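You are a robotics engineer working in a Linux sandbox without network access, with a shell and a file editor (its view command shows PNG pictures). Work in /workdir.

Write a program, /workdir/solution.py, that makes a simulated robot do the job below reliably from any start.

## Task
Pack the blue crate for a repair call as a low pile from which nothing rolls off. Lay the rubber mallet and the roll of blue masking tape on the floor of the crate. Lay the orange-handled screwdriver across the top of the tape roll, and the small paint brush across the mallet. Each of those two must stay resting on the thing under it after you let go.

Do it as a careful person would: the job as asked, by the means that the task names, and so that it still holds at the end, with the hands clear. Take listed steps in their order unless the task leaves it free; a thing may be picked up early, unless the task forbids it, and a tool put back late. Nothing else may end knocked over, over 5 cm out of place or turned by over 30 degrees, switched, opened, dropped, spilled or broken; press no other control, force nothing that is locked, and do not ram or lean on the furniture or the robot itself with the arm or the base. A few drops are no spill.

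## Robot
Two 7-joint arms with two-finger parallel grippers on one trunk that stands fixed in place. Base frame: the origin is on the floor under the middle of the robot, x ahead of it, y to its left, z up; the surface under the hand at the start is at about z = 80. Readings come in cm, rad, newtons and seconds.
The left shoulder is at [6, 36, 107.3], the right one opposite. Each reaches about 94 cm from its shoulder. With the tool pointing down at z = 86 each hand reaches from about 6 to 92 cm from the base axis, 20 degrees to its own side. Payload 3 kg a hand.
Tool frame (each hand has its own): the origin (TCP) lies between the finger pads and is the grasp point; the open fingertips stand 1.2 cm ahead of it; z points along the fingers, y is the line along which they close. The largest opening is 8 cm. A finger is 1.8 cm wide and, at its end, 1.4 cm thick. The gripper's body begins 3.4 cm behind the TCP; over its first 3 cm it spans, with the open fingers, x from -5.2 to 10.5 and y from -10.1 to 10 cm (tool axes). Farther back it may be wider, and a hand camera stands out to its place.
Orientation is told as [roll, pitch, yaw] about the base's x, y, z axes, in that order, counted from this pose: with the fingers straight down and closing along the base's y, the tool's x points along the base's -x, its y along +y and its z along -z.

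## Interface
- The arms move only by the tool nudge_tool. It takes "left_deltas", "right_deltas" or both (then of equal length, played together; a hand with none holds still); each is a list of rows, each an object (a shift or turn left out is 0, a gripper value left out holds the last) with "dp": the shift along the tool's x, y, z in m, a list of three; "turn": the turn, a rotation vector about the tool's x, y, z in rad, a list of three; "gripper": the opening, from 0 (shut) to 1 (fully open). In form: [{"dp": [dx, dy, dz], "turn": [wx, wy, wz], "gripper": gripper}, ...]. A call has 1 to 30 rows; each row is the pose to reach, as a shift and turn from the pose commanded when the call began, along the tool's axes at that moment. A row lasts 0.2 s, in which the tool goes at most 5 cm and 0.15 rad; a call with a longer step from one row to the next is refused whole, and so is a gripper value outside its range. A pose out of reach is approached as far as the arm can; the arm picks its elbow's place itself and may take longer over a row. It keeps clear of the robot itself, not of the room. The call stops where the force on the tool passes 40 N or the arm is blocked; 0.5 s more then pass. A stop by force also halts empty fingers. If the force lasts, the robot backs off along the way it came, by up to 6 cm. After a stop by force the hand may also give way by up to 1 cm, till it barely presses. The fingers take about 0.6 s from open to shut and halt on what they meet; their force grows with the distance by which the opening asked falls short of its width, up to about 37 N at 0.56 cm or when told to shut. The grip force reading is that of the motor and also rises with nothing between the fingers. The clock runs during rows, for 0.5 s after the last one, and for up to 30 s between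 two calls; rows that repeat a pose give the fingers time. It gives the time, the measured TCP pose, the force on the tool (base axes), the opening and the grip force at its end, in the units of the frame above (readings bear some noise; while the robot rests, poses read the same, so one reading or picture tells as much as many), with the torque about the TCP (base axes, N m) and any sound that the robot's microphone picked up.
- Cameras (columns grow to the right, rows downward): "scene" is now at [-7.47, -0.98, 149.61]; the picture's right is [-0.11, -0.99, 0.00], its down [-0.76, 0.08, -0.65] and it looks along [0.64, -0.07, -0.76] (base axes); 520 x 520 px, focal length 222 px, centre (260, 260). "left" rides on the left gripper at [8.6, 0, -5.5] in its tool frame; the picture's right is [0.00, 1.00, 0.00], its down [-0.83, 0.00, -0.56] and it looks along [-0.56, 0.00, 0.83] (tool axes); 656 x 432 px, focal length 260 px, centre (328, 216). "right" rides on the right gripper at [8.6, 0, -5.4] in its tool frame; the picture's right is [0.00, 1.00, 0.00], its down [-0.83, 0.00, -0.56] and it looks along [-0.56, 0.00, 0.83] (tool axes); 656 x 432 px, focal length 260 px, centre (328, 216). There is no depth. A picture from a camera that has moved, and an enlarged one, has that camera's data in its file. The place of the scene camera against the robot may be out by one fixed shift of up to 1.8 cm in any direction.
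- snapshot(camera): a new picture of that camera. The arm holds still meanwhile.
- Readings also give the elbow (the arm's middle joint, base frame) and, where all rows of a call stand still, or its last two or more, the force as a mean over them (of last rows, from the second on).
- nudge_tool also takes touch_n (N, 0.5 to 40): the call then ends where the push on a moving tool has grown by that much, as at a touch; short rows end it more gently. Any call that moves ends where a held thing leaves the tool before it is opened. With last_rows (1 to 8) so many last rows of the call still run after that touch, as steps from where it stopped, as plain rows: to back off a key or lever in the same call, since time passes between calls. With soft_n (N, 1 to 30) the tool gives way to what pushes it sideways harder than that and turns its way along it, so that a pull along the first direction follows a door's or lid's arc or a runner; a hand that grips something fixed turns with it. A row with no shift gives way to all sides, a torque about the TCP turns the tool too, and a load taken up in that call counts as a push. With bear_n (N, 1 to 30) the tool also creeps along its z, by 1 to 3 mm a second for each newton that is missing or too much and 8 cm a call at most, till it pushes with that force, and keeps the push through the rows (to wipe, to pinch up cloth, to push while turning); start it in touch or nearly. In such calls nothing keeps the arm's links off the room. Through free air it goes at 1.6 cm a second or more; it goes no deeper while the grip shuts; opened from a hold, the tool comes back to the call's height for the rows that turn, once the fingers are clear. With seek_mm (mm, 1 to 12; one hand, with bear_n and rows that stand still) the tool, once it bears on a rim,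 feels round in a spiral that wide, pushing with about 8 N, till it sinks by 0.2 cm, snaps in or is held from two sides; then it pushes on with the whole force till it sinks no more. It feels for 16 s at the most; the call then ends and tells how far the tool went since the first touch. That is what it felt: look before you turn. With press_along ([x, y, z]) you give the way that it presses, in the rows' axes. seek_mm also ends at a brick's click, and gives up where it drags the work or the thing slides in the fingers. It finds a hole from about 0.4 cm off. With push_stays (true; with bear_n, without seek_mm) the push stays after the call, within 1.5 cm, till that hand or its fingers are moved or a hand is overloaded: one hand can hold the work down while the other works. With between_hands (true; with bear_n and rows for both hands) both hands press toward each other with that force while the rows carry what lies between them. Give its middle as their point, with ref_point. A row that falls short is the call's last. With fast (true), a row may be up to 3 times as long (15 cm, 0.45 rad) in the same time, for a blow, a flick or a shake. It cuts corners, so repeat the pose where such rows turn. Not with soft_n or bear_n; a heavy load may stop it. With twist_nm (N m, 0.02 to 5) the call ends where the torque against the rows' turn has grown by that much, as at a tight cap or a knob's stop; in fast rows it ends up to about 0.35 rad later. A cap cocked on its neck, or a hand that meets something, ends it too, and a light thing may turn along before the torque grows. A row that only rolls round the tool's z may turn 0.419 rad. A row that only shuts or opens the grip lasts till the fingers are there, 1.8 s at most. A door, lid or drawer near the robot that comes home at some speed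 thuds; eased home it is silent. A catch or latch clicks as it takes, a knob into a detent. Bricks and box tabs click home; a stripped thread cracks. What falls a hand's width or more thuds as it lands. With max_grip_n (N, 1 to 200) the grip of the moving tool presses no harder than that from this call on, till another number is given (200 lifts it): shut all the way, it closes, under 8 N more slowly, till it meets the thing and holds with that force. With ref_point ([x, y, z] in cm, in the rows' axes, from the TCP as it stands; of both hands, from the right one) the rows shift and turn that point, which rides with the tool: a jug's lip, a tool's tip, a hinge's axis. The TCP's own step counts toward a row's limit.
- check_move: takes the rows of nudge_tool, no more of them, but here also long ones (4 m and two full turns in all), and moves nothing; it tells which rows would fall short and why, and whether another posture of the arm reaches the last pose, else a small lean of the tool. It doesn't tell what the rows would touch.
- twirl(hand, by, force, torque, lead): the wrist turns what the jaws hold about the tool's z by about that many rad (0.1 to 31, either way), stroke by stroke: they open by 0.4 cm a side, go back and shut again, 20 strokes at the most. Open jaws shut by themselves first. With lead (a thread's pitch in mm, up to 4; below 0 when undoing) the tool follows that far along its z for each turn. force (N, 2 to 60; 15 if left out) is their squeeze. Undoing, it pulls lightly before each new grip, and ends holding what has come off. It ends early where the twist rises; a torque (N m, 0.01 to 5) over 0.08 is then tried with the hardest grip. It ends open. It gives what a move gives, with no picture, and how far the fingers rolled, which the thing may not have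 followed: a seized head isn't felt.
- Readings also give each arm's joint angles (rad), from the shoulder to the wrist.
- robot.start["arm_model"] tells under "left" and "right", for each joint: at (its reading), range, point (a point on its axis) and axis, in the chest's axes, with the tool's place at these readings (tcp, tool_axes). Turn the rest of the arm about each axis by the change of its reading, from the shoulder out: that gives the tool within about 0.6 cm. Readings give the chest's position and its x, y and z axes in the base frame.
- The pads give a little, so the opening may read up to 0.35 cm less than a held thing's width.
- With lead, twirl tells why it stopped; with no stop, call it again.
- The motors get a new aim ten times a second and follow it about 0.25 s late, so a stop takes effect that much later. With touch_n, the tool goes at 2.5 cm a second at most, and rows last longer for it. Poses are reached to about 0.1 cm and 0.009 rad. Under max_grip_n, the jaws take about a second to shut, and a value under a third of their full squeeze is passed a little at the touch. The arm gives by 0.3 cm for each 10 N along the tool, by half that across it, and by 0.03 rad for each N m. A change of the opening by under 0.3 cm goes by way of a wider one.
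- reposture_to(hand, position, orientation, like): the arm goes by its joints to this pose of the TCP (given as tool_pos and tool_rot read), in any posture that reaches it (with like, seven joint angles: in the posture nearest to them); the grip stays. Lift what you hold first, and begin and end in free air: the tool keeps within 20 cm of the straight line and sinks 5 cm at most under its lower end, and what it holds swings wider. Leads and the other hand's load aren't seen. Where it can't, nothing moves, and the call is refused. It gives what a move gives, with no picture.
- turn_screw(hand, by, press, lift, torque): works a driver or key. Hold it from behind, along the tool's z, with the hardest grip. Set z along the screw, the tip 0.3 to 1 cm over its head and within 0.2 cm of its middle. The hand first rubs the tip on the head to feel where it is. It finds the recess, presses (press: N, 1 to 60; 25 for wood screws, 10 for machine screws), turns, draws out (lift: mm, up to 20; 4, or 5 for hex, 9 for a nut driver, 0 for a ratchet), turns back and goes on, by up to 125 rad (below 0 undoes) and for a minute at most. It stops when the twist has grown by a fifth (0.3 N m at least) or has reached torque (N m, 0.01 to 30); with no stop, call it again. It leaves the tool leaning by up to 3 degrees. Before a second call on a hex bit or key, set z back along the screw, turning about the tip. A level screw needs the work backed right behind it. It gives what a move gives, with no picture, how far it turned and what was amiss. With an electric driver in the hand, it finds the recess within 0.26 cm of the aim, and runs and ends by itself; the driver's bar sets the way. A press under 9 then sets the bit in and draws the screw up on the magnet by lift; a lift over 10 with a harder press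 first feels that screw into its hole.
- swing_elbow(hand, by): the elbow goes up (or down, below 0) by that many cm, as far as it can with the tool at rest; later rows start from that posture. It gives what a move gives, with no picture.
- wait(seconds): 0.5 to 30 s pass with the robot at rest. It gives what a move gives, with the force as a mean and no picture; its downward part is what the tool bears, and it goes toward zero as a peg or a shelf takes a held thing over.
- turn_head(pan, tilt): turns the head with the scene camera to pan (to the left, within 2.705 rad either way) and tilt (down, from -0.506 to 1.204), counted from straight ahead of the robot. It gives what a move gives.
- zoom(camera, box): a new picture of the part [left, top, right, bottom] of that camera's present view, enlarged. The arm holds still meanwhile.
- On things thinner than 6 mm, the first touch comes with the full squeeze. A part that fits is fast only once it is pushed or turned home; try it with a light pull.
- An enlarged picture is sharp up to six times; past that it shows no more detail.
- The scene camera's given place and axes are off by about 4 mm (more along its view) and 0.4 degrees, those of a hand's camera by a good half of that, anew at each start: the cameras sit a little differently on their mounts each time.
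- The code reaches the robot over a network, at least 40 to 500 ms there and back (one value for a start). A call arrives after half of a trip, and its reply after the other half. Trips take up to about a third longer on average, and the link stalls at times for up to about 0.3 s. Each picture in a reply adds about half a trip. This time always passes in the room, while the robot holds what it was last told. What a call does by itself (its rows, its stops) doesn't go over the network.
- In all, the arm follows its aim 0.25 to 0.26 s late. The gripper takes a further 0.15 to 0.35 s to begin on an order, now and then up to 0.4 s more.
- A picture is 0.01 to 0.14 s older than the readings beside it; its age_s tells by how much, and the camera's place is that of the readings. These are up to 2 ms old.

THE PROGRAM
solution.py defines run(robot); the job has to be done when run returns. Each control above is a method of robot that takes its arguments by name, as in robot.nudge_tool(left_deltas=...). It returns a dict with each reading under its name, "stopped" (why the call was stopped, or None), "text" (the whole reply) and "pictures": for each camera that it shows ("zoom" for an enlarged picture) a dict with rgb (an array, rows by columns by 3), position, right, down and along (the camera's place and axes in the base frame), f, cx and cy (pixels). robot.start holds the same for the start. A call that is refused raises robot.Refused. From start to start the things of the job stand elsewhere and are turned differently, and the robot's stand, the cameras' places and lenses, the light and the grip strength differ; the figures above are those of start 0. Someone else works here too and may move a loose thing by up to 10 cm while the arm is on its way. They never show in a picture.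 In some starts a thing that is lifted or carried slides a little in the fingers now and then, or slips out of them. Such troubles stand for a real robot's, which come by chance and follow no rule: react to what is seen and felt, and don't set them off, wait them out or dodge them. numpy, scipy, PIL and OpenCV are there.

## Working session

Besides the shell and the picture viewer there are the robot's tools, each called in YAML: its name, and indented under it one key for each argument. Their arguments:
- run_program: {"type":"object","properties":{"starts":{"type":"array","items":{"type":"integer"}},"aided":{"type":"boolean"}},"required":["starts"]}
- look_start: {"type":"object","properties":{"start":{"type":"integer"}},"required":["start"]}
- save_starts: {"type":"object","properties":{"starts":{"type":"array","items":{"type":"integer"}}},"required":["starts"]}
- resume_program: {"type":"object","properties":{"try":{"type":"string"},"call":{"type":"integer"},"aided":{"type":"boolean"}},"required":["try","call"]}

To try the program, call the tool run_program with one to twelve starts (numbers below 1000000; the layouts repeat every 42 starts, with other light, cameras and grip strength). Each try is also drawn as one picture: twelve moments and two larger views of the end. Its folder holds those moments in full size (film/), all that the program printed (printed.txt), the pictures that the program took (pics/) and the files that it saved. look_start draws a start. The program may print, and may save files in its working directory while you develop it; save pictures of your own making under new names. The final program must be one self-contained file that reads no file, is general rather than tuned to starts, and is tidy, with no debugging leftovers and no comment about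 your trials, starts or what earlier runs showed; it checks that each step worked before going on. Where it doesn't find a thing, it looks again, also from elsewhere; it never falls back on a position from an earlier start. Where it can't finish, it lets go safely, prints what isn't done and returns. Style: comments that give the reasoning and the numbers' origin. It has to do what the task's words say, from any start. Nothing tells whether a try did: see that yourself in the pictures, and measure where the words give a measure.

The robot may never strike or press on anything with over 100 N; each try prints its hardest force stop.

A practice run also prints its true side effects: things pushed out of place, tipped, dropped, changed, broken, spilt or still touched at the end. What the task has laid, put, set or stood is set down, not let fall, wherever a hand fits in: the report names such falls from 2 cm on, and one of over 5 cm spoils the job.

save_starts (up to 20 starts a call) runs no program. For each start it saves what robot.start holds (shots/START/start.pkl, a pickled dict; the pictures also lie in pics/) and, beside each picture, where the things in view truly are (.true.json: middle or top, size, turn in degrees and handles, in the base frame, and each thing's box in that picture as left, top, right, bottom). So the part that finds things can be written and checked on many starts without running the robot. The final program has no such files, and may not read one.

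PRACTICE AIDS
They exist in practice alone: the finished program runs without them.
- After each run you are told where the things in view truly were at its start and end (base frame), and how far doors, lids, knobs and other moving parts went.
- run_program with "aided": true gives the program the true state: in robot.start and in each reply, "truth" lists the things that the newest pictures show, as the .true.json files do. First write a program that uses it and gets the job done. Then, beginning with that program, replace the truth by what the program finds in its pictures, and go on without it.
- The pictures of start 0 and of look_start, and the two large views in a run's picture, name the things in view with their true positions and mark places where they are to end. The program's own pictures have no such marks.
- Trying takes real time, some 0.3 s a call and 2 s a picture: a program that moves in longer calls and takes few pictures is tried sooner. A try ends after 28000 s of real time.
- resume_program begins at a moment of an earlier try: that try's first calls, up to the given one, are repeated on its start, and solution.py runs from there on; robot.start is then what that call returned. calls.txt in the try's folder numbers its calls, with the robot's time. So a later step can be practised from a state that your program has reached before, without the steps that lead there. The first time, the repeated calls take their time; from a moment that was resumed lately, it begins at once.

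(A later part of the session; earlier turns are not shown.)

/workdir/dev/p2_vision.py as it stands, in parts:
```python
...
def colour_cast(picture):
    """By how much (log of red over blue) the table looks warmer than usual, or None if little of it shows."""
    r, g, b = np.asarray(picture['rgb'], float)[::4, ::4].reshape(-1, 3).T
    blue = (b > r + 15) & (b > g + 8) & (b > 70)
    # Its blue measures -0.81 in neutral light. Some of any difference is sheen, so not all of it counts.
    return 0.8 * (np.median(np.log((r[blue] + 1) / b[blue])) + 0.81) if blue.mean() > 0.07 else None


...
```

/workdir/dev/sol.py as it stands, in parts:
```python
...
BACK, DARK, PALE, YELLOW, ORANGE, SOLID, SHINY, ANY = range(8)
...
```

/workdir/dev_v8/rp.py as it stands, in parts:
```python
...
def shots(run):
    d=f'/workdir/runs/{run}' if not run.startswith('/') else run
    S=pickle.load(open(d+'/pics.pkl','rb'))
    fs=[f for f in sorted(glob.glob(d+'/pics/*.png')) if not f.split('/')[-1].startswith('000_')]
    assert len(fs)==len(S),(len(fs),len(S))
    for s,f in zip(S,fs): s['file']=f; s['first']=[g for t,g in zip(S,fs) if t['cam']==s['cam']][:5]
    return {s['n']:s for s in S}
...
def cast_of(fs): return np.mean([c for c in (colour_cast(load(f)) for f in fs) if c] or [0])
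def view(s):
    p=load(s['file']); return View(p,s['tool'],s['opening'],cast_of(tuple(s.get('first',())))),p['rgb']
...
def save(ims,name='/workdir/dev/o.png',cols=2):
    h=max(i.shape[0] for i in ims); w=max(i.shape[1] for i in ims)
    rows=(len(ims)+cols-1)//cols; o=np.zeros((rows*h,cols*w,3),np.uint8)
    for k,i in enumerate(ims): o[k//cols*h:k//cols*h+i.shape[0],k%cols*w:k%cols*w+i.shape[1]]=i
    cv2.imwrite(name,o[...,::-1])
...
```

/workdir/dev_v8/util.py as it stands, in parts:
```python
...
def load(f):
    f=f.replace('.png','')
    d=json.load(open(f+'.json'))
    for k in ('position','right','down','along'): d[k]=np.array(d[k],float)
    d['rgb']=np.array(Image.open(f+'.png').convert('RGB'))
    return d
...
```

run_program:
  starts: [63,64,66,67,68,69,70,71,72,73,84,85]

```text
start 63: the program ran to its end; ended at 695 s after 296 calls; force stops 0; side effects: none; picture: runs/033_start63/film.png
truly, at the start (base frame, cm): rubber mallet middle [85.4, 21.7, 82.9], turned -9.0 degrees; blue crate top [64.5, -12.4, 80.6], turned 81.0 degrees; masking tape middle [67.8, 37.7, 81.2], turned 71.0 degrees; cross screwdriver middle [94.0, -31.7, 81.5], turned -111.0 degrees; paint brush middle [60.3, -43.6, 80.6], turned -70.0 degrees; blue crate middle [64.5, -12.4, 87.5], turned 81.0 degrees
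truly, at the end (base frame, cm): rubber mallet middle [60.3, -12.0, 83.5], turned -78.0 degrees; blue crate top [64.5, -12.4, 80.6], turned 81.0 degrees; masking tape middle [67.8, -5.0, 81.8], turned 71.0 degrees; cross screwdriver middle [69.7, -7.4, 84.1], turned -53.0 degrees; paint brush middle [60.8, -15.8, 84.4], turned 10.0 degrees
Trying again: the mallet is not where it was.
Trying again: there is less room for the hand at the screwdriver than it seemed.
Packed: mallet and tape on the floor of the crate, screwdriver on the tape, brush on the mallet.

start 64: the program ran to its end; ended at 238 s after 117 calls; force stops 0; side effects: none; picture: runs/033_start64/film.png
truly, at the start (base frame, cm): rubber mallet middle [64.2, 18.1, 82.9], turned 3.0 degrees; blue crate top [65.6, -13.2, 80.6], turned -13.0 degrees; masking tape middle [62.7, 33.2, 81.2], turned -176.0 degrees; cross screwdriver middle [76.3, -49.3, 81.5], turned -152.0 degrees; paint brush middle [51.0, -45.5, 80.6], turned -120.0 degrees; blue crate middle [65.6, -13.2, 87.5], turned -13.0 degrees
truly, at the end (base frame, cm): rubber mallet middle [66.2, -9.6, 83.5], turned -34.0 degrees; blue crate top [65.6, -13.2, 80.6], turned -13.0 degrees; masking tape middle [56.9, -13.9, 81.8], turned -180.0 degrees; cross screwdriver middle [59.1, -16.0, 84.1], turned -45.0 degrees; paint brush middle [69.4, -11.2, 84.3], turned -121.0 degrees
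Packed: mallet and tape on the floor of the crate, screwdriver on the tape, brush on the mallet.

start 66: the program ran to its end; ended at 381 s after 179 calls; force stops 0; side effects: none; picture: runs/033_start66/film.png
truly, at the start (base frame, cm): rubber mallet middle [67.2, 40.0, 82.9], turned -180.0 degrees; blue crate top [65.0, 8.3, 80.6], turned -49.0 degrees; masking tape middle [71.4, 52.8, 81.2], turned 90.0 degrees; cross screwdriver middle [95.5, -28.5, 81.5], turned 175.0 degrees; paint brush middle [62.1, -27.1, 80.6], turned 65.0 degrees; blue crate middle [65.0, 8.3, 87.5], turned -49.0 degrees; wound stator middle [104.3, 0.2, 97.2], turned 89.0 degrees; wound stator middle [104.3, 4.6, 100.9], turned 88.0 degrees; wound stator middle [104.5, -4.2, 93.5], turned 179.0 degrees; wound stator middle [104.3, 9.0, 104.6], turned 89.0 degrees
truly, at the end (base frame, cm): rubber mallet middle [68.2, 11.4, 83.5], turned 151.0 degrees; blue crate top [65.0, 8.3, 80.6], turned -49.0 degrees; masking tape middle [68.6, 0.6, 81.8], turned 89.0 degrees; cross screwdriver middle [65.6, 0.9, 84.1], turned 173.0 degrees; paint brush middle [65.5, 12.5, 84.3], turned 61.0 degrees
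Trying again: the screwdriver lies elsewhere now.
Trying again: the screwdriver slipped out of the fingers.
Packed: mallet and tape on the floor of the crate, screwdriver on the tape, brush on the mallet.

start 67: the program ran to its end; ended at 367 s after 189 calls; force stops 0; side effects: none; picture: runs/033_start67/film.png
truly, at the start (base frame, cm): rubber mallet middle [67.2, 20.0, 82.9], turned -180.0 degrees; blue crate top [68.1, -15.0, 80.6], turned 92.0 degrees; masking tape middle [64.1, 34.5, 81.2], turned -1.0 degrees; cross screwdriver middle [87.9, -41.8, 81.5], turned -178.0 degrees; paint brush middle [58.5, -46.6, 80.6], turned 41.0 degrees; blue crate middle [68.1, -15.0, 87.5], turned 92.0 degrees; wound stator middle [104.4, 11.0, 100.9], turned 88.0 degrees; wound stator middle [104.3, 15.4, 97.2], turned -180.0 degrees; wound stator middle [104.5, 6.6, 104.6], turned 91.0 degrees; wound stator middle [104.4, 19.8, 93.5], turned 180.0 degrees; wound stator middle [104.3, 6.6, 97.2], turned 91.0 degrees
truly, at the end (base frame, cm): rubber mallet middle [71.4, -14.2, 83.5], turned 113.0 degrees; blue crate top [68.1, -15.0, 80.6], turned 92.0 degrees; masking tape middle [65.8, -23.1, 81.8], turned -6.0 degrees; cross screwdriver middle [63.9, -20.5, 84.1], turned 128.0 degrees; paint brush middle [70.2, -12.0, 84.3], turned 24.0 degrees
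Packed: mallet and tape on the floor of the crate, screwdriver on the tape, brush on the mallet.

start 68: the program ran to its end; ended at 279 s after 132 calls; force stops 0; side effects: none; picture: runs/033_start68/film.png
truly, at the start (base frame, cm): rubber mallet middle [71.4, 25.0, 82.9], turned -180.0 degrees; blue crate top [69.0, -5.4, 80.6], turned -99.0 degrees; masking tape middle [59.6, 38.7, 81.2], turned 106.0 degrees; cross screwdriver middle [84.1, -41.8, 81.5], turned -177.0 degrees; paint brush middle [66.7, -32.9, 80.6], turned 2.0 degrees; blue crate middle [69.0, -5.4, 87.5], turned -99.0 degrees
truly, at the end (base frame, cm): rubber mallet middle [72.9, -5.9, 83.5], turned -120.0 degrees; blue crate top [69.0, -5.4, 80.6], turned -99.0 degrees; masking tape middle [68.4, 3.2, 81.8], turned 65.0 degrees; cross screwdriver middle [66.3, 1.0, 84.1], turned -135.0 degrees; paint brush middle [70.7, -9.0, 84.4], turned -31.0 degrees
Trying again: the tape lies elsewhere now.
Packed: mallet and tape on the floor of the crate, screwdriver on the tape, brush on the mallet.

start 69: the program ran to its end; ended at 315 s after 152 calls; force stops 0; side effects: none; picture: runs/033_start69/film.png
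truly, at the start (base frame, cm): rubber mallet middle [65.6, 20.0, 82.9], turned -180.0 degrees; blue crate top [68.2, -8.7, 80.6], turned 98.0 degrees; masking tape middle [69.3, 33.4, 81.2], turned -170.0 degrees; cross screwdriver middle [79.6, -45.0, 81.5], turned -47.0 degrees; paint brush middle [56.1, -38.9, 80.6], turned -180.0 degrees; blue crate middle [68.2, -8.7, 87.5], turned 98.0 degrees; wound stator middle [104.3, 15.4, 97.2], turned -180.0 degrees; wound stator middle [104.4, 11.0, 100.9], turned 88.0 degrees; wound stator middle [104.4, 19.8, 93.5], turned 180.0 degrees; wound stator middle [104.5, 6.6, 104.6], turned 91.0 degrees; wound stator middle [104.5, 11.0, 93.5], turned 88.0 degrees; wound stator middle [104.4, 24.2, 89.8], turned 90.0 degrees; wound stator middle [104.3, 6.6, 97.2], turned 91.0 degrees
truly, at the end (base frame, cm): rubber mallet middle [71.9, -8.7, 83.5], turned -103.0 degrees; blue crate top [68.2, -8.7, 80.6], turned 98.0 degrees; masking tape middle [64.2, -1.0, 81.8], turned -161.0 degrees; cross screwdriver middle [63.1, -3.9, 84.1], turned -113.0 degrees; paint brush middle [71.3, -12.1, 84.3], turned 169.0 degrees
Trying again: the brush lies elsewhere now.
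Trying again: the brush slipped out of the fingers.
Packed: mallet and tape on the floor of the crate, screwdriver on the tape, brush on the mallet.

start 70: the program ran to its end; ended at 981 s after 384 calls; force stops 1, the hardest at 40 N; side effects: none; picture: runs/033_start70/film.png
truly, at the start (base frame, cm): rubber mallet middle [82.8, 20.0, 82.9], turned -180.0 degrees; blue crate top [62.8, -8.2, 80.6], turned -85.0 degrees; masking tape middle [82.8, 32.0, 81.2], turned 90.0 degrees; cross screwdriver middle [88.1, -41.6, 81.5], turned -166.0 degrees; paint brush middle [66.0, -44.2, 80.6], turned -61.0 degrees; blue crate middle [62.8, -8.2, 87.5], turned -85.0 degrees; wound stator middle [104.4, 11.0, 100.9], turned 88.0 degrees; wound stator middle [104.3, 15.4, 97.2], turned -180.0 degrees; wound stator middle [104.5, 6.6, 104.6], turned 91.0 degrees; wound stator middle [104.4, 19.8, 93.5], turned 180.0 degrees; wound stator middle [104.3, 6.6, 97.2], turned 91.0 degrees; wound stator middle [104.5, 2.2, 108.3], turned 179.0 degrees; wound stator middle [104.5, 11.0, 93.5], turned 88.0 degrees; wound stator middle [104.4, 2.2, 100.9], turned 89.0 degrees; wound stator middle [104.3, 15.4, 89.8], turned 90.0 degrees; wound stator middle [104.4, 24.2, 89.8], turned 90.0 degrees
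truly, at the end (base frame, cm): rubber mallet middle [59.7, -10.5, 83.5], turned -63.0 degrees; masking tape middle [65.8, -1.8, 81.8], turned 91.0 degrees; cross screwdriver middle [63.1, 0.1, 84.1], turned 143.0 degrees; paint brush middle [60.6, -12.9, 84.3], turned 28.0 degrees
Trying again: the screwdriver lies elsewhere now.
Trying again: the screwdriver lies elsewhere now.
Trying again: the screwdriver lies elsewhere now.
Trying again: the mallet is not where it was.
Trying again: the brush lies elsewhere now.
Trying again: the brush lies elsewhere now.
Trying again: the brush lies elsewhere now.
Trying again: the brush did not follow the stroke.
Trying again: the brush lies elsewhere now.
Trying again: the mallet is not where it was.
Trying again: the brush lies elsewhere now.
Packed: mallet and tape on the floor of the crate, screwdriver on the tape, brush on the mallet.

start 71: the program ran to its end; ended at 246 s after 123 calls; force stops 0; side effects: none; picture: runs/033_start71/film.png
truly, at the start (base frame, cm): rubber mallet middle [71.0, 11.8, 82.9], turned -180.0 degrees; blue crate top [73.4, -14.9, 80.6], turned -4.0 degrees; masking tape middle [73.6, 26.1, 81.2], turned -1.0 degrees; cross screwdriver middle [80.3, -43.6, 81.5], turned 174.0 degrees; paint brush middle [60.7, -49.7, 80.6], turned 91.0 degrees; blue crate middle [73.4, -14.9, 87.5], turned -4.0 degrees
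truly, at the end (base frame, cm): rubber mallet middle [73.8, -10.8, 83.5], turned -26.0 degrees; blue crate top [73.4, -14.9, 80.6], turned -4.0 degrees; masking tape middle [66.0, -16.3, 81.8], turned -4.0 degrees; cross screwdriver middle [63.7, -13.6, 84.0], turned 128.0 degrees; paint brush middle [76.8, -12.6, 84.4], turned 65.0 degrees
Packed: mallet and tape on the floor of the crate, screwdriver on the tape, brush on the mallet.

start 72: the program ran to its end; ended at 299 s after 135 calls; force stops 0; side effects: none; picture: runs/033_start72/film.png
truly, at the start (base frame, cm): rubber mallet middle [71.0, 13.5, 82.9], turned -180.0 degrees; blue crate top [77.0, -20.3, 80.6], turned 3.0 degrees; masking tape middle [62.6, 28.8, 81.2], turned -33.0 degrees; cross screwdriver middle [82.0, -51.5, 81.5], turned -180.0 degrees; paint brush middle [75.7, -45.2, 80.6], turned 174.0 degrees; blue crate middle [77.0, -20.3, 87.5], turned 3.0 degrees; wound stator middle [104.3, 15.4, 97.2], turned -180.0 degrees; wound stator middle [104.4, 11.0, 100.9], turned 88.0 degrees; wound stator middle [104.5, 6.6, 104.6], turned 91.0 degrees; wound stator middle [104.4, 19.8, 93.5], turned 180.0 degrees; wound stator middle [104.3, 6.6, 97.2], turned 91.0 degrees; wound stator middle [104.5, 11.0, 93.5], turned 88.0 degrees; wound stator middle [104.3, 15.4, 89.8], turned 90.0 degrees; wound stator middle [104.4, 2.2, 100.9], turned 89.0 degrees
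truly, at the end (base frame, cm): rubber mallet middle [76.3, -16.6, 83.5], turned -156.0 degrees; blue crate top [77.0, -20.3, 80.6], turned 3.0 degrees; masking tape middle [85.3, -22.5, 81.8], turned -62.0 degrees; cross screwdriver middle [83.0, -24.4, 84.1], turned -142.0 degrees; paint brush middle [73.7, -18.2, 84.3], turned 115.0 degrees
Trying again: the tape is not where it was.
Packed: mallet and tape on the floor of the crate, screwdriver on the tape, brush on the mallet.

start 73: the program ran to its end; ended at 375 s after 161 calls; force stops 0; side effects: none; picture: runs/033_start73/film.png
truly, at the start (base frame, cm): rubber mallet middle [76.0, 20.7, 82.9], turned -180.0 degrees; blue crate top [68.3, -13.5, 80.6], turned 174.0 degrees; masking tape middle [61.5, 36.6, 81.2], turned -35.0 degrees; cross screwdriver middle [83.4, -41.5, 81.5], turned -144.0 degrees; paint brush middle [59.4, -39.6, 80.6], turned 155.0 degrees; blue crate middle [68.3, -13.5, 87.5], turned 174.0 degrees
truly, at the end (base frame, cm): rubber mallet middle [68.2, -9.7, 83.5], turned -27.0 degrees; blue crate top [68.3, -13.5, 80.6], turned 174.0 degrees; masking tape middle [59.7, -14.7, 81.8], turned -32.0 degrees; cross screwdriver middle [57.4, -11.7, 84.0], turned 129.0 degrees; paint brush middle [70.1, -10.7, 84.3], turned 64.0 degrees
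Trying again: the screwdriver lies elsewhere now.
Packed: mallet and tape on the floor of the crate, screwdriver on the tape, brush on the mallet.

start 84: the program ran to its end; ended at 332 s after 139 calls; force stops 0; side effects: none; picture: runs/033_start84/film.png
truly, at the start (base frame, cm): rubber mallet middle [65.9, 20.0, 82.9], turned -180.0 degrees; blue crate top [62.2, -8.6, 80.6], turned 80.0 degrees; masking tape middle [65.9, 32.0, 81.2], turned 90.0 degrees; cross screwdriver middle [97.1, -46.9, 81.5], turned 0.0 degrees; paint brush middle [59.4, -35.2, 80.6], turned -172.0 degrees; blue crate middle [62.2, -8.6, 87.5], turned 80.0 degrees
truly, at the end (base frame, cm): rubber mallet middle [66.1, -9.5, 83.5], turned -120.0 degrees; blue crate top [62.2, -8.6, 80.6], turned 80.0 degrees; masking tape middle [61.0, -0.2, 81.8], turned 92.0 degrees; cross screwdriver middle [59.2, 3.2, 84.0], turned 123.0 degrees; paint brush middle [64.6, -12.7, 84.3], turned 151.0 degrees
Packed: mallet and tape on the floor of the crate, screwdriver on the tape, brush on the mallet.

start 85: the program ran to its end; ended at 301 s after 148 calls; force stops 0; side effects: none; picture: runs/033_start85/film.png
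truly, at the start (base frame, cm): rubber mallet middle [71.0, 19.2, 82.9], turned 3.0 degrees; blue crate top [73.8, -13.2, 80.6], turned 148.0 degrees; masking tape middle [76.1, 32.0, 81.2], turned 90.0 degrees; cross screwdriver middle [78.3, -49.7, 81.5], turned 34.0 degrees; paint brush middle [53.3, -42.5, 80.6], turned 173.0 degrees; blue crate middle [73.8, -13.2, 87.5], turned 148.0 degrees
truly, at the end (base frame, cm): rubber mallet middle [76.1, -9.9, 83.5], turned -53.0 degrees; blue crate top [73.8, -13.2, 80.6], turned 148.0 degrees; masking tape middle [65.9, -11.4, 81.8], turned 85.0 degrees; cross screwdriver middle [67.0, -14.6, 84.1], turned -75.0 degrees; paint brush middle [78.2, -12.4, 84.3], turned -141.0 degrees
Packed: mallet and tape on the floor of the crate, screwdriver on the tape, brush on the mallet.
```

```bash
cd /workdir; grep -v -E "held|below|carry z|ADVANCE" runs/033_start70/log.txt | cut -c1-190
```

```text
[9 16s]  see mallet True q0.74/1.00 n9 (82.97,20.16,82.02 y179.7 p-3.3 r0.1) 
[9 16s]  see tape True q0.95/1.00 n9 (82.89,32.11,81.28 y95.9 p0.1 r-0.9) 
[9 16s]  see screwdriver True q0.64/1.00 n9 (87.50,-41.46,81.32 y-166.8 p2.4 r-0.7) 
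[9 16s]  see brush True q0.83/1.00 n9 (65.26,-44.12,80.60 y-61.3 p0.8 r-0.0) 
[10 39s] PICK mallet left c10.1 o8.0 tilt0 (69.93,23.43,83.27 y-90.3 p-0.1 r0.1) at [13.1 -3.2  0.5] stop (66.00,23.50,82.02 y149.7 p-3.3 r0.1)
[13 44s]  see mallet True q0.87/1.00 n1 (82.93,20.06,82.09 y-179.4 p-1.9 r0.1) 
[16 51s]  see mallet True q0.88/0.78 n1 (82.88,20.10,82.03 y-179.7 p-2.9 r-0.6) 
[19 59s]  gripped 5.68 (3.09,12.94,-1.43 y-89.9 p-3.6 r-0.2)
[19 59s] DRAG (66.00,23.50,82.02 y149.7 p-3.3 r0.1)
[26 75s]  see mallet True q0.87/1.00 n1 (66.05,23.40,82.05 y150.1 p-1.3 r-0.0) 
[26 75s] PICK mallet left c2.6 o5.0 tilt13 (59.56,27.13,82.52 y150.1 p-11.6 r-6.8) at [7.5 0.  0.3] stop None
[29 84s]  see mallet True q0.88/0.61 n1 (65.57,23.62,82.11 y149.1 p-0.8 r-0.4) 
[32 91s]  see mallet True q0.80/0.50 n1 (65.60,23.58,82.07 y149.0 p-2.6 r-0.2) 
[35 99s]  gripped 2.29 (-7.44,0.05,1.09 y0.9 p10.2 r6.9)
[44 122s]    stop  [61.51, -15.75, 83.09] [-0.5, 0.8, -3.3]
[44 122s]  down (58.14,-9.11,82.70 y-63.8 p-3.4 r0.0) dz-0.14
[51 133s]  crate (62.42,-8.19,80.60 y95.0 p-0.0 r0.0) 
[51 133s]  see mallet True q0.83/0.80 n1 (58.25,-8.92,82.68 y-63.6 p-1.5 r-0.3) 
[51 133s] PICK tape left c0.3 o4.4 tilt1 (82.14,27.47,81.57 y-9.1 p-0.9 r0.2) at [0.  4.7 0.3] stop None
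[54 142s]  see tape True q0.99/1.00 n1 (82.88,32.15,81.22 y98.3 p0.1 r0.2) 
[57 150s]  see tape True q0.99/0.88 n1 (82.80,32.13,81.17 y106.3 p0.2 r0.2) 
[60 157s]  gripped 1.71 (-0.03,4.77,-0.17 y180.0 p0.1 r0.1)
[69 178s]    stop  [63.51, -4.71, 82.06] [0.6, -0.5, -0.9]
[69 178s]  down (64.22,0.00,81.85 y170.0 p-0.0 r0.0) dz-0.16
[76 189s]  crate (62.62,-8.07,80.60 y95.0 p-0.0 r0.0) 
[76 189s]  see tape True q0.99/1.00 n1 (64.34,-0.05,81.81 y171.1 p0.1 r0.1) 
[77 195s] STRAIGHTEN left [0.255, -0.796, -0.686, 2.424, -0.475, 1.408, -0.18]
[78 198s]   -> [-0.531, -0.588, -0.079, 2.452, -0.051, 1.274, -0.581]
[78 198s] PICK screwdriver right c5.3 o5.8 tilt28 (92.26,-40.40,82.12 y10.7 p-27.5 r5.2) at [-4.9  0.   0.6] stop None
[82 209s]  see screwdriver True q0.72/0.44 n1 (87.72,-41.79,81.30 y-166.0 p3.1 r0.0) 
[85 217s]  see screwdriver True q0.47/0.88 n1 (93.42,-31.92,81.31 y12.3 p2.8 r-0.5) 
[85 217s] SETBACK the screwdriver lies elsewhere now
[87 223s] PICK screwdriver right c3.4 o5.8 tilt16 (88.51,-33.10,82.25 y9.8 p-13.0 r8.6) at [-5.1 -0.   0.7] stop None
[90 226s]  see screwdriver True q0.80/0.66 n1 (83.09,-33.59,81.29 y-167.7 p2.8 r0.0) 
[90 226s] SETBACK the screwdriver lies elsewhere now
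[90 226s] PICK screwdriver right c3.4 o5.8 tilt17 (87.88,-32.68,82.30 y10.4 p-14.1 r9.1) at [-4.9 -0.   0.8] stop None
[93 230s]  see screwdriver True q0.83/0.66 n1 (83.07,-33.60,81.29 y-167.7 p2.8 r0.0) 
[96 238s]  see screwdriver True q0.88/0.72 n1 (82.94,-33.61,81.25 y-168.0 p1.6 r-0.0) 
[98 243s]    stop  [87.88, -32.59, 82.05] [0.1, 0.0, -0.1]
[100 247s]  gripped 3.16 (-5.08,-0.09,0.10 y-179.9 p-11.4 r-0.1)
[109 267s]    stop  [65.42, -0.94, 85.62] [0.3, 0.4, 0.1]
[109 267s]  down (61.42,1.80,84.04 y142.5 p4.0 r0.0) dz-0.07
[116 278s]  crate (62.49,-8.33,80.60 y95.2 p-0.0 r0.0) 
[116 278s]  see screwdriver True q0.59/0.90 n1 (62.26,1.30,82.04 y141.0 p6.5 r-0.2) 
[117 285s] STRAIGHTEN right [0.208, -0.785, -0.651, 2.429, -0.45, 1.41, -0.206]
[118 287s]   -> [-0.545, -0.599, -0.072, 2.454, -0.047, 1.292, -0.588]
[118 287s] PICK screwdriver left c1.7 o5.8 tilt11 (66.08,-1.79,83.00 y-39.0 p-11.1 r0.2) at [-5.   0.   0.4] stop None
[122 298s]  see screwdriver True q0.68/0.68 n1 (61.92,1.81,84.01 y141.8 p6.8 r0.0) 
[122 298s] SETBACK the screwdriver lies elsewhere now
[124 309s] PICK brush right c1.1 o6.1 tilt1 (66.46,-46.32,81.47 y118.7 p-0.8 r0.0) at [ 2.5 -0.   0.9] stop None
[127 315s]  see brush True q0.86/1.00 n1 (66.45,-44.50,80.60 y-61.2 p-0.4 r0.0) 
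[130 323s]  see brush True q0.84/1.00 n1 (66.41,-44.52,80.59 y-61.2 p-1.5 r-0.0) 
[133 330s]  gripped 3.52 (2.33,-0.02,-0.91 y179.9 p-0.2 r-0.2)
[142 352s]    stop  [61.97, -11.24, 85.18] [0.5, -0.1, -1.0]
[142 352s]  down (59.79,-12.16,84.13 y24.9 p0.4 r-1.4) dz0.07
[143 352s]  crossing [0.63 4.04] true  (59.66,-12.18,84.16 y24.7 p0.4 r-1.7)
[145 354s]  crossing [0.5  4.14] true  (59.83,-12.20,84.17 y24.7 p0.5 r-1.8)
[152 369s]  crate (62.36,-8.55,80.60 y95.2 p-0.0 r0.0) 
[152 369s]  see brush True q0.67/0.91 n1 (59.71,-12.53,81.25 y24.2 p-1.4 r0.0) 
[153 376s] PICK mallet left c6.9 o5.0 tilt21 (61.70,-15.03,83.21 y-65.0 p-19.2 r-7.1) at [7.5 0.  0.3] stop (78.00,23.50,82.10 y-5.2 p-3.4 r-0.0)
[157 388s]  see mallet True q0.67/0.56 n1 (58.29,-8.99,82.72 y-63.8 p-1.6 r-0.4) 
[160 395s]  see mallet False q0.45/0.50 n1 (58.24,-8.93,82.68 y-64.0 p-2.5 r-0.2) 
[160 395s] SETBACK the mallet is not where it was
[162 402s] FIND mallet
[166 414s]  crate (62.32,-8.65,80.60 y95.2 p-0.0 r0.0) 
[191 468s]  see mallet False q0.42/0.92 n57 (55.81,-13.72,89.60 y-45.2 p27.0 r-10.0) 
[195 478s]  crate (62.83,-8.80,80.60 y95.2 p-0.0 r0.0) 
[220 547s]  see mallet True q0.49/0.73 n133 (65.24,-10.72,93.49 y-46.9 p-31.5 r5.4) 
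[221 557s] PICK brush right c9.6 o6.1 tilt8 (61.97,-11.52,82.17 y24.2 p-8.3 r0.0) at [2.5 0.  0.9] stop (74.00,-40.50,80.60 y54.2 p-0.0 r0.0)
[224 564s]  see brush True q0.72/0.88 n1 (60.11,-12.43,81.22 y23.3 p-0.4 r-0.0) 
[227 572s]  see brush True q0.49/0.76 n1 (64.20,-4.59,83.34 y-77.7 p4.9 r-1.1) 
[227 572s] SETBACK the brush lies elsewhere now
[229 578s] STROKE brush right c13.6 (66.12,-7.27,85.09 y66.2 p7.7 r-19.0) (62.65,-9.68,85.09 y66.2 p7.7 r-19.0)
[232 587s]  see brush True q0.70/0.95 n1 (59.31,-12.92,81.21 y22.6 p-0.1 r0.0) 
[232 587s] SETBACK the brush lies elsewhere now
[232 587s] PICK brush right c8.9 o6.1 tilt7 (61.61,-11.97,82.15 y-157.4 p6.9 r-0.0) at [2.5 0.  0.9] stop (78.00,-40.50,80.60 y-7.4 p-0.0 r0.0)
[235 597s]  see brush True q0.62/1.00 n1 (55.37,-3.66,81.20 y113.1 p-0.0 r-0.1) 
[235 597s] SETBACK the brush lies elsewhere now
[237 608s] STROKE brush right c15.2 (57.08,-7.04,82.85 y180.0 p-0.0 r-13.8) (59.96,-9.86,82.85 y180.0 p-0.0 r-13.8)
[240 617s]  see brush True q0.61/1.00 n1 (55.65,-3.80,81.19 y113.3 p0.2 r-0.1) 
[243 625s]  see brush True q0.63/1.00 n1 (55.42,-3.37,81.23 y117.4 p-0.9 r0.2) 
[245 630s]    stop  [57.43, -6.61, 85.03] [0.2, -1.2, 0.3]
[246 633s]  ended (60.49,-9.21,85.07 y-175.6 p0.0 r-13.9)
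[253 652s]  crate (62.74,-8.86,80.60 y95.2 p-0.0 r0.0) 
[253 652s]  see brush True q0.59/1.00 n1 (56.53,-4.51,81.11 y118.6 p2.5 r0.0) 
[254 660s] STROKE brush right c14.7 (56.26,-3.34,82.56 y-157.7 p4.9 r-4.9) (59.67,-9.57,82.56 y-157.7 p4.9 r-4.9)
[258 671s]  see brush True q0.65/1.00 n1 (56.50,-4.16,81.20 y118.1 p0.2 r-0.0) 
[261 679s]  see brush True q0.66/1.00 n1 (56.09,-4.36,81.22 y117.3 p-0.9 r0.2) 
[263 684s]    stop  [55.79, -3.17, 84.71] [1.0, -0.2, -0.6]
[264 686s]    stop stopped in row 3 (right hand): the force on the tool passed its limit at 40 N (the readings are from after the stop); the commanded pose is now the me [55.93, -3.49, 84.85
[264 686s]  ended (55.93,-3.49,84.85 y-159.2 p4.9 r-4.8)
[270 700s]  crate (62.76,-9.06,80.60 y95.5 p-0.0 r0.0) 
[270 700s]  see brush True q0.64/1.00 n1 (56.69,-4.64,81.09 y118.8 p2.2 r-0.0) 
[270 700s] SETBACK the brush did not follow the stroke
[272 703s]  crate (62.82,-9.16,80.60 y95.5 p-0.0 r0.0) 
[272 703s] STROKE brush right c15.2 (59.09,-7.95,82.93 y180.0 p-0.0 r-13.8) (60.97,-11.36,82.93 y180.0 p-0.0 r-13.8)
[276 721s]  see brush True q0.64/1.00 n1 (56.61,-4.21,81.20 y118.2 p0.2 r-0.1) 
[279 728s]  see brush True q0.61/0.98 n1 (55.91,-3.87,81.22 y117.7 p-0.9 r0.2) 
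[281 734s]    stop  [58.22, -7.34, 85.02] [0.1, -0.9, -0.7]
[282 737s]  ended (59.94,-10.64,85.19 y178.8 p-0.3 r-14.1)
[288 750s]  crate (63.06,-9.53,80.60 y95.8 p-0.0 r0.0) 
[288 750s]  see brush True q0.59/1.00 n1 (57.28,-5.50,81.09 y119.0 p2.7 r-0.0) 
[288 750s] STROKE brush right c15.1 (57.32,-5.42,82.55 y-157.4 p2.6 r6.3) (59.21,-8.83,82.55 y-157.4 p2.6 r6.3)
[291 763s]  see brush True q0.63/1.00 n1 (57.19,-5.23,81.20 y118.6 p0.2 r-0.0) 
[294 770s]  see brush True q0.64/1.00 n1 (56.79,-5.41,81.22 y118.0 p-0.9 r0.2) 
[296 775s]    stop  [56.87, -5.36, 84.65] [-0.1, -0.6, 0.6]
[297 779s]  ended (58.61,-8.68,84.75 y-158.4 p2.6 r6.2)
[303 793s]  crate (63.46,-10.00,80.60 y95.8 p-0.0 r0.0) 
[303 793s]  see brush True q0.61/1.00 n1 (61.97,-14.89,81.24 y18.7 p-0.5 r-0.1) 
[303 793s] PICK brush right c10.2 o4.6 tilt13 (57.07,-16.54,82.23 y-161.4 p-13.2 r0.1) at [-5.2  0.   1. ] stop (74.00,-40.50,80.60 y-71.3 p-0.0 r0.0)
[306 803s]  see brush True q0.63/0.54 n1 (60.59,-14.23,81.21 y13.9 p0.3 r0.0) 
[309 811s]  see brush True q0.75/0.64 n1 (60.55,-14.48,82.63 y15.9 p16.0 r-0.2) 
[309 811s] SETBACK the brush lies elsewhere now
[311 817s] PICK brush right c8.6 o6.1 tilt5 (63.09,-13.76,82.76 y16.0 p-4.6 r-0.2) at [2.5 0.  0.9] stop (74.00,-44.50,80.60 y45.9 p-0.0 r0.0)
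[315 827s]  see brush True q0.78/0.96 n1 (61.32,-14.51,82.49 y17.6 p1.3 r-0.9) 
[318 835s]  see brush True q0.63/0.96 n1 (62.17,-14.28,82.52 y15.4 p2.2 r-1.4) 
[320 840s]    stop  [64.72, -13.56, 82.92] [-0.2, 0.5, 0.3]
[322 843s]  gripped 3.49 (-2.67,0.00,-0.27 y0.0 p20.5 r-0.1)
[332 868s]    stop  [75.91, -42.62, 81.43] [-0.2, -0.7, -0.3]
[332 868s]  down (74.00,-44.50,80.60 y45.9 p-0.0 r0.0) dz1.04
[337 877s]  see brush True q0.86/0.73 n1 (72.28,-45.56,81.62 y41.4 p6.3 r-0.7) 
[337 877s] PICK mallet right c1.9 o5.0 tilt22 (69.47,-15.30,97.66 y-45.7 p-21.2 r5.4) at [7.5 0.  0.3] stop None
[340 883s]  see mallet False q-0.13/0.56 n1 (63.48,-9.74,92.22 y-42.7 p-12.9 r4.1) 
[340 883s] SETBACK the mallet is not where it was
[340 883s] FIND mallet
[343 891s]  crate (63.63,-10.23,80.60 y95.8 p-0.0 r0.0) 
[343 891s]  see mallet True q0.87/1.00 n8 (59.37,-11.19,82.59 y-61.8 p0.4 r-0.1) 
[343 891s] PICK brush right c0.4 o6.1 tilt13 (74.21,-43.84,82.19 y41.3 p13.2 r-0.7) at [2.5 0.  0.9] stop None
[346 901s]  see brush True q0.82/1.00 n1 (72.40,-45.33,81.55 y41.1 p7.4 r-1.0) 
[349 909s]  see brush True q0.88/1.00 n1 (72.35,-45.28,80.62 y40.9 p0.7 r0.0) 
[349 909s] SETBACK the brush lies elsewhere now
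[351 914s] PICK brush right c0.4 o6.1 tilt8 (74.26,-43.63,81.56 y40.9 p7.6 r0.0) at [2.5 0.  1. ] stop None
[354 918s]  see brush True q0.86/1.00 n1 (72.34,-45.35,80.61 y40.9 p0.4 r-0.0) 
[357 926s]  see brush True q0.87/0.99 n1 (72.37,-45.29,80.61 y40.8 p0.6 r-0.0) 
[360 933s]  gripped 3.49 (-2.37,0.08,-1.24 y0.1 p-7.0 r0.1)
[369 953s]    stop  [62.24, -12.07, 85.25] [0.7, 0.5, -0.3]
[369 953s]  down (60.11,-13.33,83.99 y28.3 p0.1 r-0.1) dz0.29
[370 953s]  crossing [0.37 2.17] true  (60.26,-13.28,84.05 y28.9 p-0.3 r-0.2)
[372 955s]  crossing [0.47 2.29] true  (60.16,-13.36,84.07 y28.9 p-0.1 r-0.1)
[379 967s]  crate (63.69,-10.32,80.60 y95.8 p-0.0 r0.0) 
[379 967s]  see brush True q0.84/0.74 n1 (59.97,-13.43,84.12 y28.2 p7.3 r-1.0) 
[379 967s] INSPECT
[383 975s]  crate (63.80,-10.36,80.60 y96.0 p-0.0 r0.0) 
[383 975s]  see mallet True q0.78/0.90 n1 (59.86,-10.96,82.58 y-62.6 p0.8 r-0.6) 
[383 975s]  see tape True q0.64/1.00 n1 (65.35,-2.40,81.81 y168.4 p0.1 r0.3) 
[383 975s]  see screwdriver True q0.54/1.00 n1 (62.65,-0.71,84.22 y147.0 p0.6 r0.3) 
[383 975s]  see brush True q0.86/0.71 n1 (60.28,-13.42,83.67 y28.3 p7.1 r-1.0) 
[384 980s] END real 1289 layings {'mallet': 1, 'tape': 1, 'screwdriver': 1, 'brush': 2}
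```

```bash
cd /workdir; grep -E "PICK|STROKE|SETBACK|DRAG|HAUL|FIND|ended|see screw" runs/033_start63/log.txt | cut -c1-170
```

```text
[9 13s]  see screwdriver True q0.58/1.00 n9 (93.51,-31.37,81.31 y-111.1 p2.5 r-0.6) 
[10 36s] PICK mallet left c4.8 o5.0 tilt30 (91.03,20.44,82.55 y-9.2 p-26.3 r-12.5) at [6.2 0.  0.3] stop None
[17 54s] SETBACK the mallet is not where it was
[19 60s] FIND mallet
[27 82s] PICK mallet left c1.7 o5.0 tilt13 (84.51,22.35,82.46 y-9.5 p-11.4 r-6.7) at [ 7.5 -0.   0.3] stop None
[52 132s] PICK tape left c0.1 o4.4 tilt2 (68.54,32.93,81.57 y5.9 p-1.6 r0.1) at [-0.   4.7  0.3] stop None
[78 186s] STROKE screwdriver right c18.0 (93.63,-36.84,81.87 y-135.0 p48.1 r-0.0) (88.74,-39.01,81.87 y-135.0 p48.1 r-0.0)
[82 198s]  see screwdriver True q0.82/0.70 n1 (94.20,-31.52,81.31 y-110.9 p2.7 r0.0) 
[82 198s] SETBACK there is less room for the hand at the screwdriver than it seemed
[85 208s] STROKE screwdriver right c19.9 (93.56,-39.04,81.87 y-135.0 p48.1 r-0.0) (88.98,-37.30,81.87 y-135.0 p48.1 r-0.0)
[89 223s]  see screwdriver True q0.84/0.77 n1 (94.20,-31.54,81.31 y-111.0 p2.8 r0.0) 
[92 230s]  see screwdriver True q0.85/0.79 n1 (94.16,-31.60,81.29 y-110.9 p2.9 r0.0) 
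[95 239s]  ended (88.97,-37.39,81.70 y-135.6 p48.1 r-0.3)
[102 256s]  see screwdriver True q0.73/1.00 n1 (93.33,-31.26,81.32 y-140.2 p3.1 r-0.6) 
[102 256s] STROKE screwdriver right c17.0 (88.26,-31.69,82.22 y19.1 p-19.1 r19.1) (87.78,-37.02,82.22 y19.1 p-19.1 r19.1)
[105 261s]  see screwdriver True q0.81/0.98 n1 (93.28,-31.40,81.31 y-139.9 p3.6 r-0.0) 
[108 268s]  see screwdriver True q0.85/0.76 n1 (92.91,-31.50,81.27 y-141.0 p2.0 r-0.0) 
[111 277s]  ended (87.23,-37.23,82.01 y18.2 p-18.7 r19.2)
[117 285s]  see screwdriver True q0.69/1.00 n1 (93.39,-31.47,81.30 y-126.8 p2.7 r-0.0) 
[117 285s] STROKE screwdriver right c18.5 (91.37,-36.66,82.07 y20.0 p-25.3 r10.2) (86.84,-35.59,81.92 y21.3 p-17.7 r7.2)
[120 292s]  see screwdriver True q0.81/0.90 n1 (93.45,-31.77,81.30 y-126.5 p3.3 r0.0) 
[123 299s]  see screwdriver True q0.84/1.00 n1 (93.14,-31.95,81.24 y-127.5 p1.8 r-0.0) 
[126 308s]  ended (86.58,-36.05,82.23 y20.7 p-17.6 r7.3)
[132 316s]  see screwdriver True q0.71/1.00 n1 (91.80,-31.67,81.35 y-143.6 p3.3 r-0.0) 
[132 316s] STROKE screwdriver right c14.4 (85.95,-32.68,82.02 y157.5 p-0.0 r-20.6) (87.15,-37.53,82.02 y157.5 p-0.0 r-20.6)
[135 326s]  see screwdriver True q0.88/0.92 n1 (92.22,-31.78,81.32 y-143.4 p2.8 r-0.0) 
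[138 333s]  see screwdriver True q0.89/0.87 n1 (92.20,-31.90,81.28 y-143.1 p2.5 r-0.0) 
[141 342s]  ended (87.56,-37.79,81.84 y158.0 p-0.1 r-20.5)
[148 359s]  see screwdriver True q0.70/1.00 n1 (92.02,-32.01,81.37 y-119.4 p2.7 r0.4) 
[148 359s] STROKE screwdriver right c15.4 (90.37,-38.19,82.07 y20.0 p-25.3 r10.2) (86.40,-35.94,81.92 y21.3 p-17.7 r7.2)
[151 365s]  see screwdriver True q0.81/0.93 n1 (92.11,-32.30,81.29 y-119.3 p2.9 r0.0) 
[154 372s]  see screwdriver True q0.81/1.00 n1 (91.78,-32.59,81.21 y-120.8 p0.7 r-0.0) 
[157 381s]  ended (86.06,-36.36,82.16 y19.8 p-17.9 r7.4)
[163 390s]  see screwdriver True q0.70/1.00 n1 (91.45,-31.85,81.34 y-146.3 p3.3 r-0.4) 
[163 390s] STROKE screwdriver right c14.1 (85.51,-32.57,82.02 y157.5 p-0.0 r-20.6) (86.49,-37.47,82.02 y157.5 p-0.0 r-20.6)
[167 405s]  see screwdriver True q0.89/0.88 n1 (91.82,-31.96,81.32 y-146.0 p2.8 r-0.0) 
[170 411s]  see screwdriver True q0.92/0.82 n1 (91.77,-32.07,81.28 y-145.9 p2.8 r-0.0) 
[173 420s]  ended (86.87,-37.74,81.86 y157.8 p0.1 r-20.5)
[179 432s]  see screwdriver True q0.69/1.00 n1 (91.62,-32.23,81.37 y-122.1 p2.6 r0.4) 
[179 432s] STROKE screwdriver right c16.9 (91.31,-36.58,82.22 y-3.4 p-19.1 r19.1) (86.09,-37.77,82.22 y-3.4 p-19.1 r19.1)
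[182 438s]  see screwdriver True q0.81/0.97 n1 (91.76,-32.33,81.29 y-121.9 p3.1 r0.0) 
[185 445s]  see screwdriver True q0.75/1.00 n1 (91.45,-32.50,81.24 y-122.6 p2.0 r-0.0) 
[188 454s]  ended (85.91,-37.94,82.16 y-3.7 p-19.2 r19.1)
[194 463s]  see screwdriver True q0.70/1.00 n1 (89.79,-32.82,81.36 y-137.6 p2.7 r-0.1) 
[194 463s] STROKE screwdriver right c12.7 (85.18,-33.43,81.90 y157.5 p-0.0 r-13.8) (84.78,-41.98,81.90 y157.5 p-0.0 r-13.8)
[197 472s]  see screwdriver True q0.86/1.00 n1 (90.18,-32.91,81.31 y-137.3 p2.6 r0.0) 
[200 479s]  see screwdriver True q0.87/0.99 n1 (90.17,-33.01,81.28 y-137.0 p2.3 r-0.0) 
[203 490s]  ended (85.26,-42.26,81.68 y158.0 p-0.1 r-13.8)
[207 496s]  see screwdriver True q0.84/1.00 n1 (90.49,-33.38,81.27 y-112.4 p3.0 r0.1) 
[207 496s] STROKE screwdriver right c13.4 (91.69,-39.00,82.16 y-108.3 p31.4 r12.5) (83.79,-42.29,82.16 y-108.3 p31.4 r12.5)
[212 519s]  see screwdriver True q0.84/1.00 n1 (90.49,-33.12,81.31 y-112.2 p2.6 r0.0) 
[215 525s]  see screwdriver True q0.89/0.84 n1 (90.46,-33.16,81.27 y-112.1 p1.2 r-0.0) 
[218 536s]  ended (83.82,-42.10,81.92 y-108.4 p31.8 r12.3)
[225 551s]  see screwdriver True q0.67/1.00 n1 (89.83,-33.05,81.30 y-129.4 p2.8 r0.2) 
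[225 551s] PICK screwdriver right c16.6 o8.0 tilt14 (87.33,-40.85,81.65 y50.7 p-14.3 r-0.2) at [ 7.6 -0.   0.7] stop (84.07,-46.33,81.31 y-159.4 p2.8 r0.2)
[228 558s]  see screwdriver True q0.80/1.00 n1 (89.88,-33.45,81.29 y-129.6 p3.1 r0.0) 
[231 565s]  see screwdriver True q0.84/1.00 n1 (89.61,-33.83,81.26 y-129.4 p2.3 r0.0) 
[234 571s] DRAG (84.07,-46.33,81.31 y-159.4 p2.8 r0.2)
[240 584s]  see screwdriver True q0.76/1.00 n1 (85.13,-46.19,81.34 y-159.8 p2.5 r-0.0) 
[240 584s] PICK screwdriver right c3.1 o5.8 tilt21 (89.79,-44.52,82.03 y18.6 p-20.7 r4.6) at [-5.   0.   0.5] stop None
[243 589s]  see screwdriver True q0.80/0.56 n1 (85.44,-46.14,81.31 y-160.1 p2.8 r-0.0) 
[246 596s]  see screwdriver True q0.89/0.68 n1 (85.26,-46.13,81.25 y-160.0 p1.2 r-0.1) 
[265 633s]  see screwdriver True q0.63/0.79 n1 (69.54,-7.45,83.64 y-54.3 p3.6 r-0.1) 
[265 633s] PICK brush right c0.8 o6.1 tilt0 (60.87,-45.79,81.46 y110.1 p-0.1 r-0.1) at [ 2.5 -0.   0.9] stop None
[295 690s]  see screwdriver True q0.60/1.00 n1 (69.49,-7.59,83.64 y-52.5 p7.2 r-0.1) 
```

```bash
cd /workdir/dev; cat t27.py; echo; cat t20.py; export OMP_NUM_THREADS=1 PYTHONPATH=.:$PYTHONPATH; python - <<'E' 2>/dev/null
from rp import *
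S=shots('033_start70'); print(sorted(S))
ims=[]
for n in (149,152,166):
    n=min(S,key=lambda k:abs(k-n)); s=S[n]; v,rgb=view(s)
    c=v.classes; m=np.dstack([c[PALE]+0.0*c[DARK],c[PALE]*.8+c[DARK]*.3,c[BACK]*.8])*v.open[...,None]
    ims+=[cv2.resize(rgb,None,fx=1.4,fy=1.4,interpolation=cv2.INTER_CUBIC),cv2.resize((np.clip(m,0,1)*255).astype(np.uint8),None,fx=1.4,fy=1.4)]
    print(n,cast_of(tuple(s['first'])),colour_cast(load(s['file'])))
save(ims)
E
```

```text
# picture + class image: RUN n...
from rp import *
S=shots(sys.argv[1]); r=Room(); ims=[]
COL=np.array([(0,0,160),(0,0,0),(230,220,200),(255,255,0),(255,100,0)],float)
for n in sys.argv[2:]:
    s=S[int(n)]; v,rgb=view(s)
    a=over(s,[(t,s['est'][t.name] if s['thing']!=t.name else s['tool']@inverse(s['held'])) for t in r.things],scale=1)
    c=v.classes; w=np.stack([c[BACK],c[DARK],c[PALE]*(1-c[YELLOW]-c[ORANGE]).clip(0),c[YELLOW],c[ORANGE]],-1); b=(w@COL/w.sum(-1,keepdims=True).clip(.01)).clip(0,255).astype(np.uint8)
    cv2.putText(a,n,(5,20),0,0.7,(255,255,0),2); ims+=[a,b]
save(ims,cols=2)

from rp import *
import sys
S=shots(sys.argv[1]); r=Room()
ims=[over(S[int(n)],[(t,S[int(n)]['est'][t.name]) for t in r.things],scale=1) for n in sys.argv[2:]]
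save(ims)
[3, 6, 9, 13, 16, 26, 29, 32, 37, 39, 42, 49, 51, 54, 57, 62, 64, 67, 74, 76, 82, 85, 90, 93, 96, 102, 104, 107, 114, 116, 122, 127, 130, 135, 137, 140, 143, 145, 150, 152, 157, 160, 166, 169, 172, 175, 178, 181, 184, 188, 191, 195, 198, 201, 204, 207, 210, 213, 217, 220, 224, 227, 232, 235, 240, 243, 250, 253, 258, 261, 268, 270, 272, 276, 279, 286, 288, 291, 294, 301, 303, 306, 309, 315, 318, 324, 326, 330, 337, 340, 343, 346, 349, 354, 357, 362, 364, 367, 370, 372, 377, 379, 381, 383]
150 0.08049587872437763 -0.10036851838550023
152 0.08049587872437763 0.038287958362482666
166 0.08049587872437763 0.022445856525538856
```

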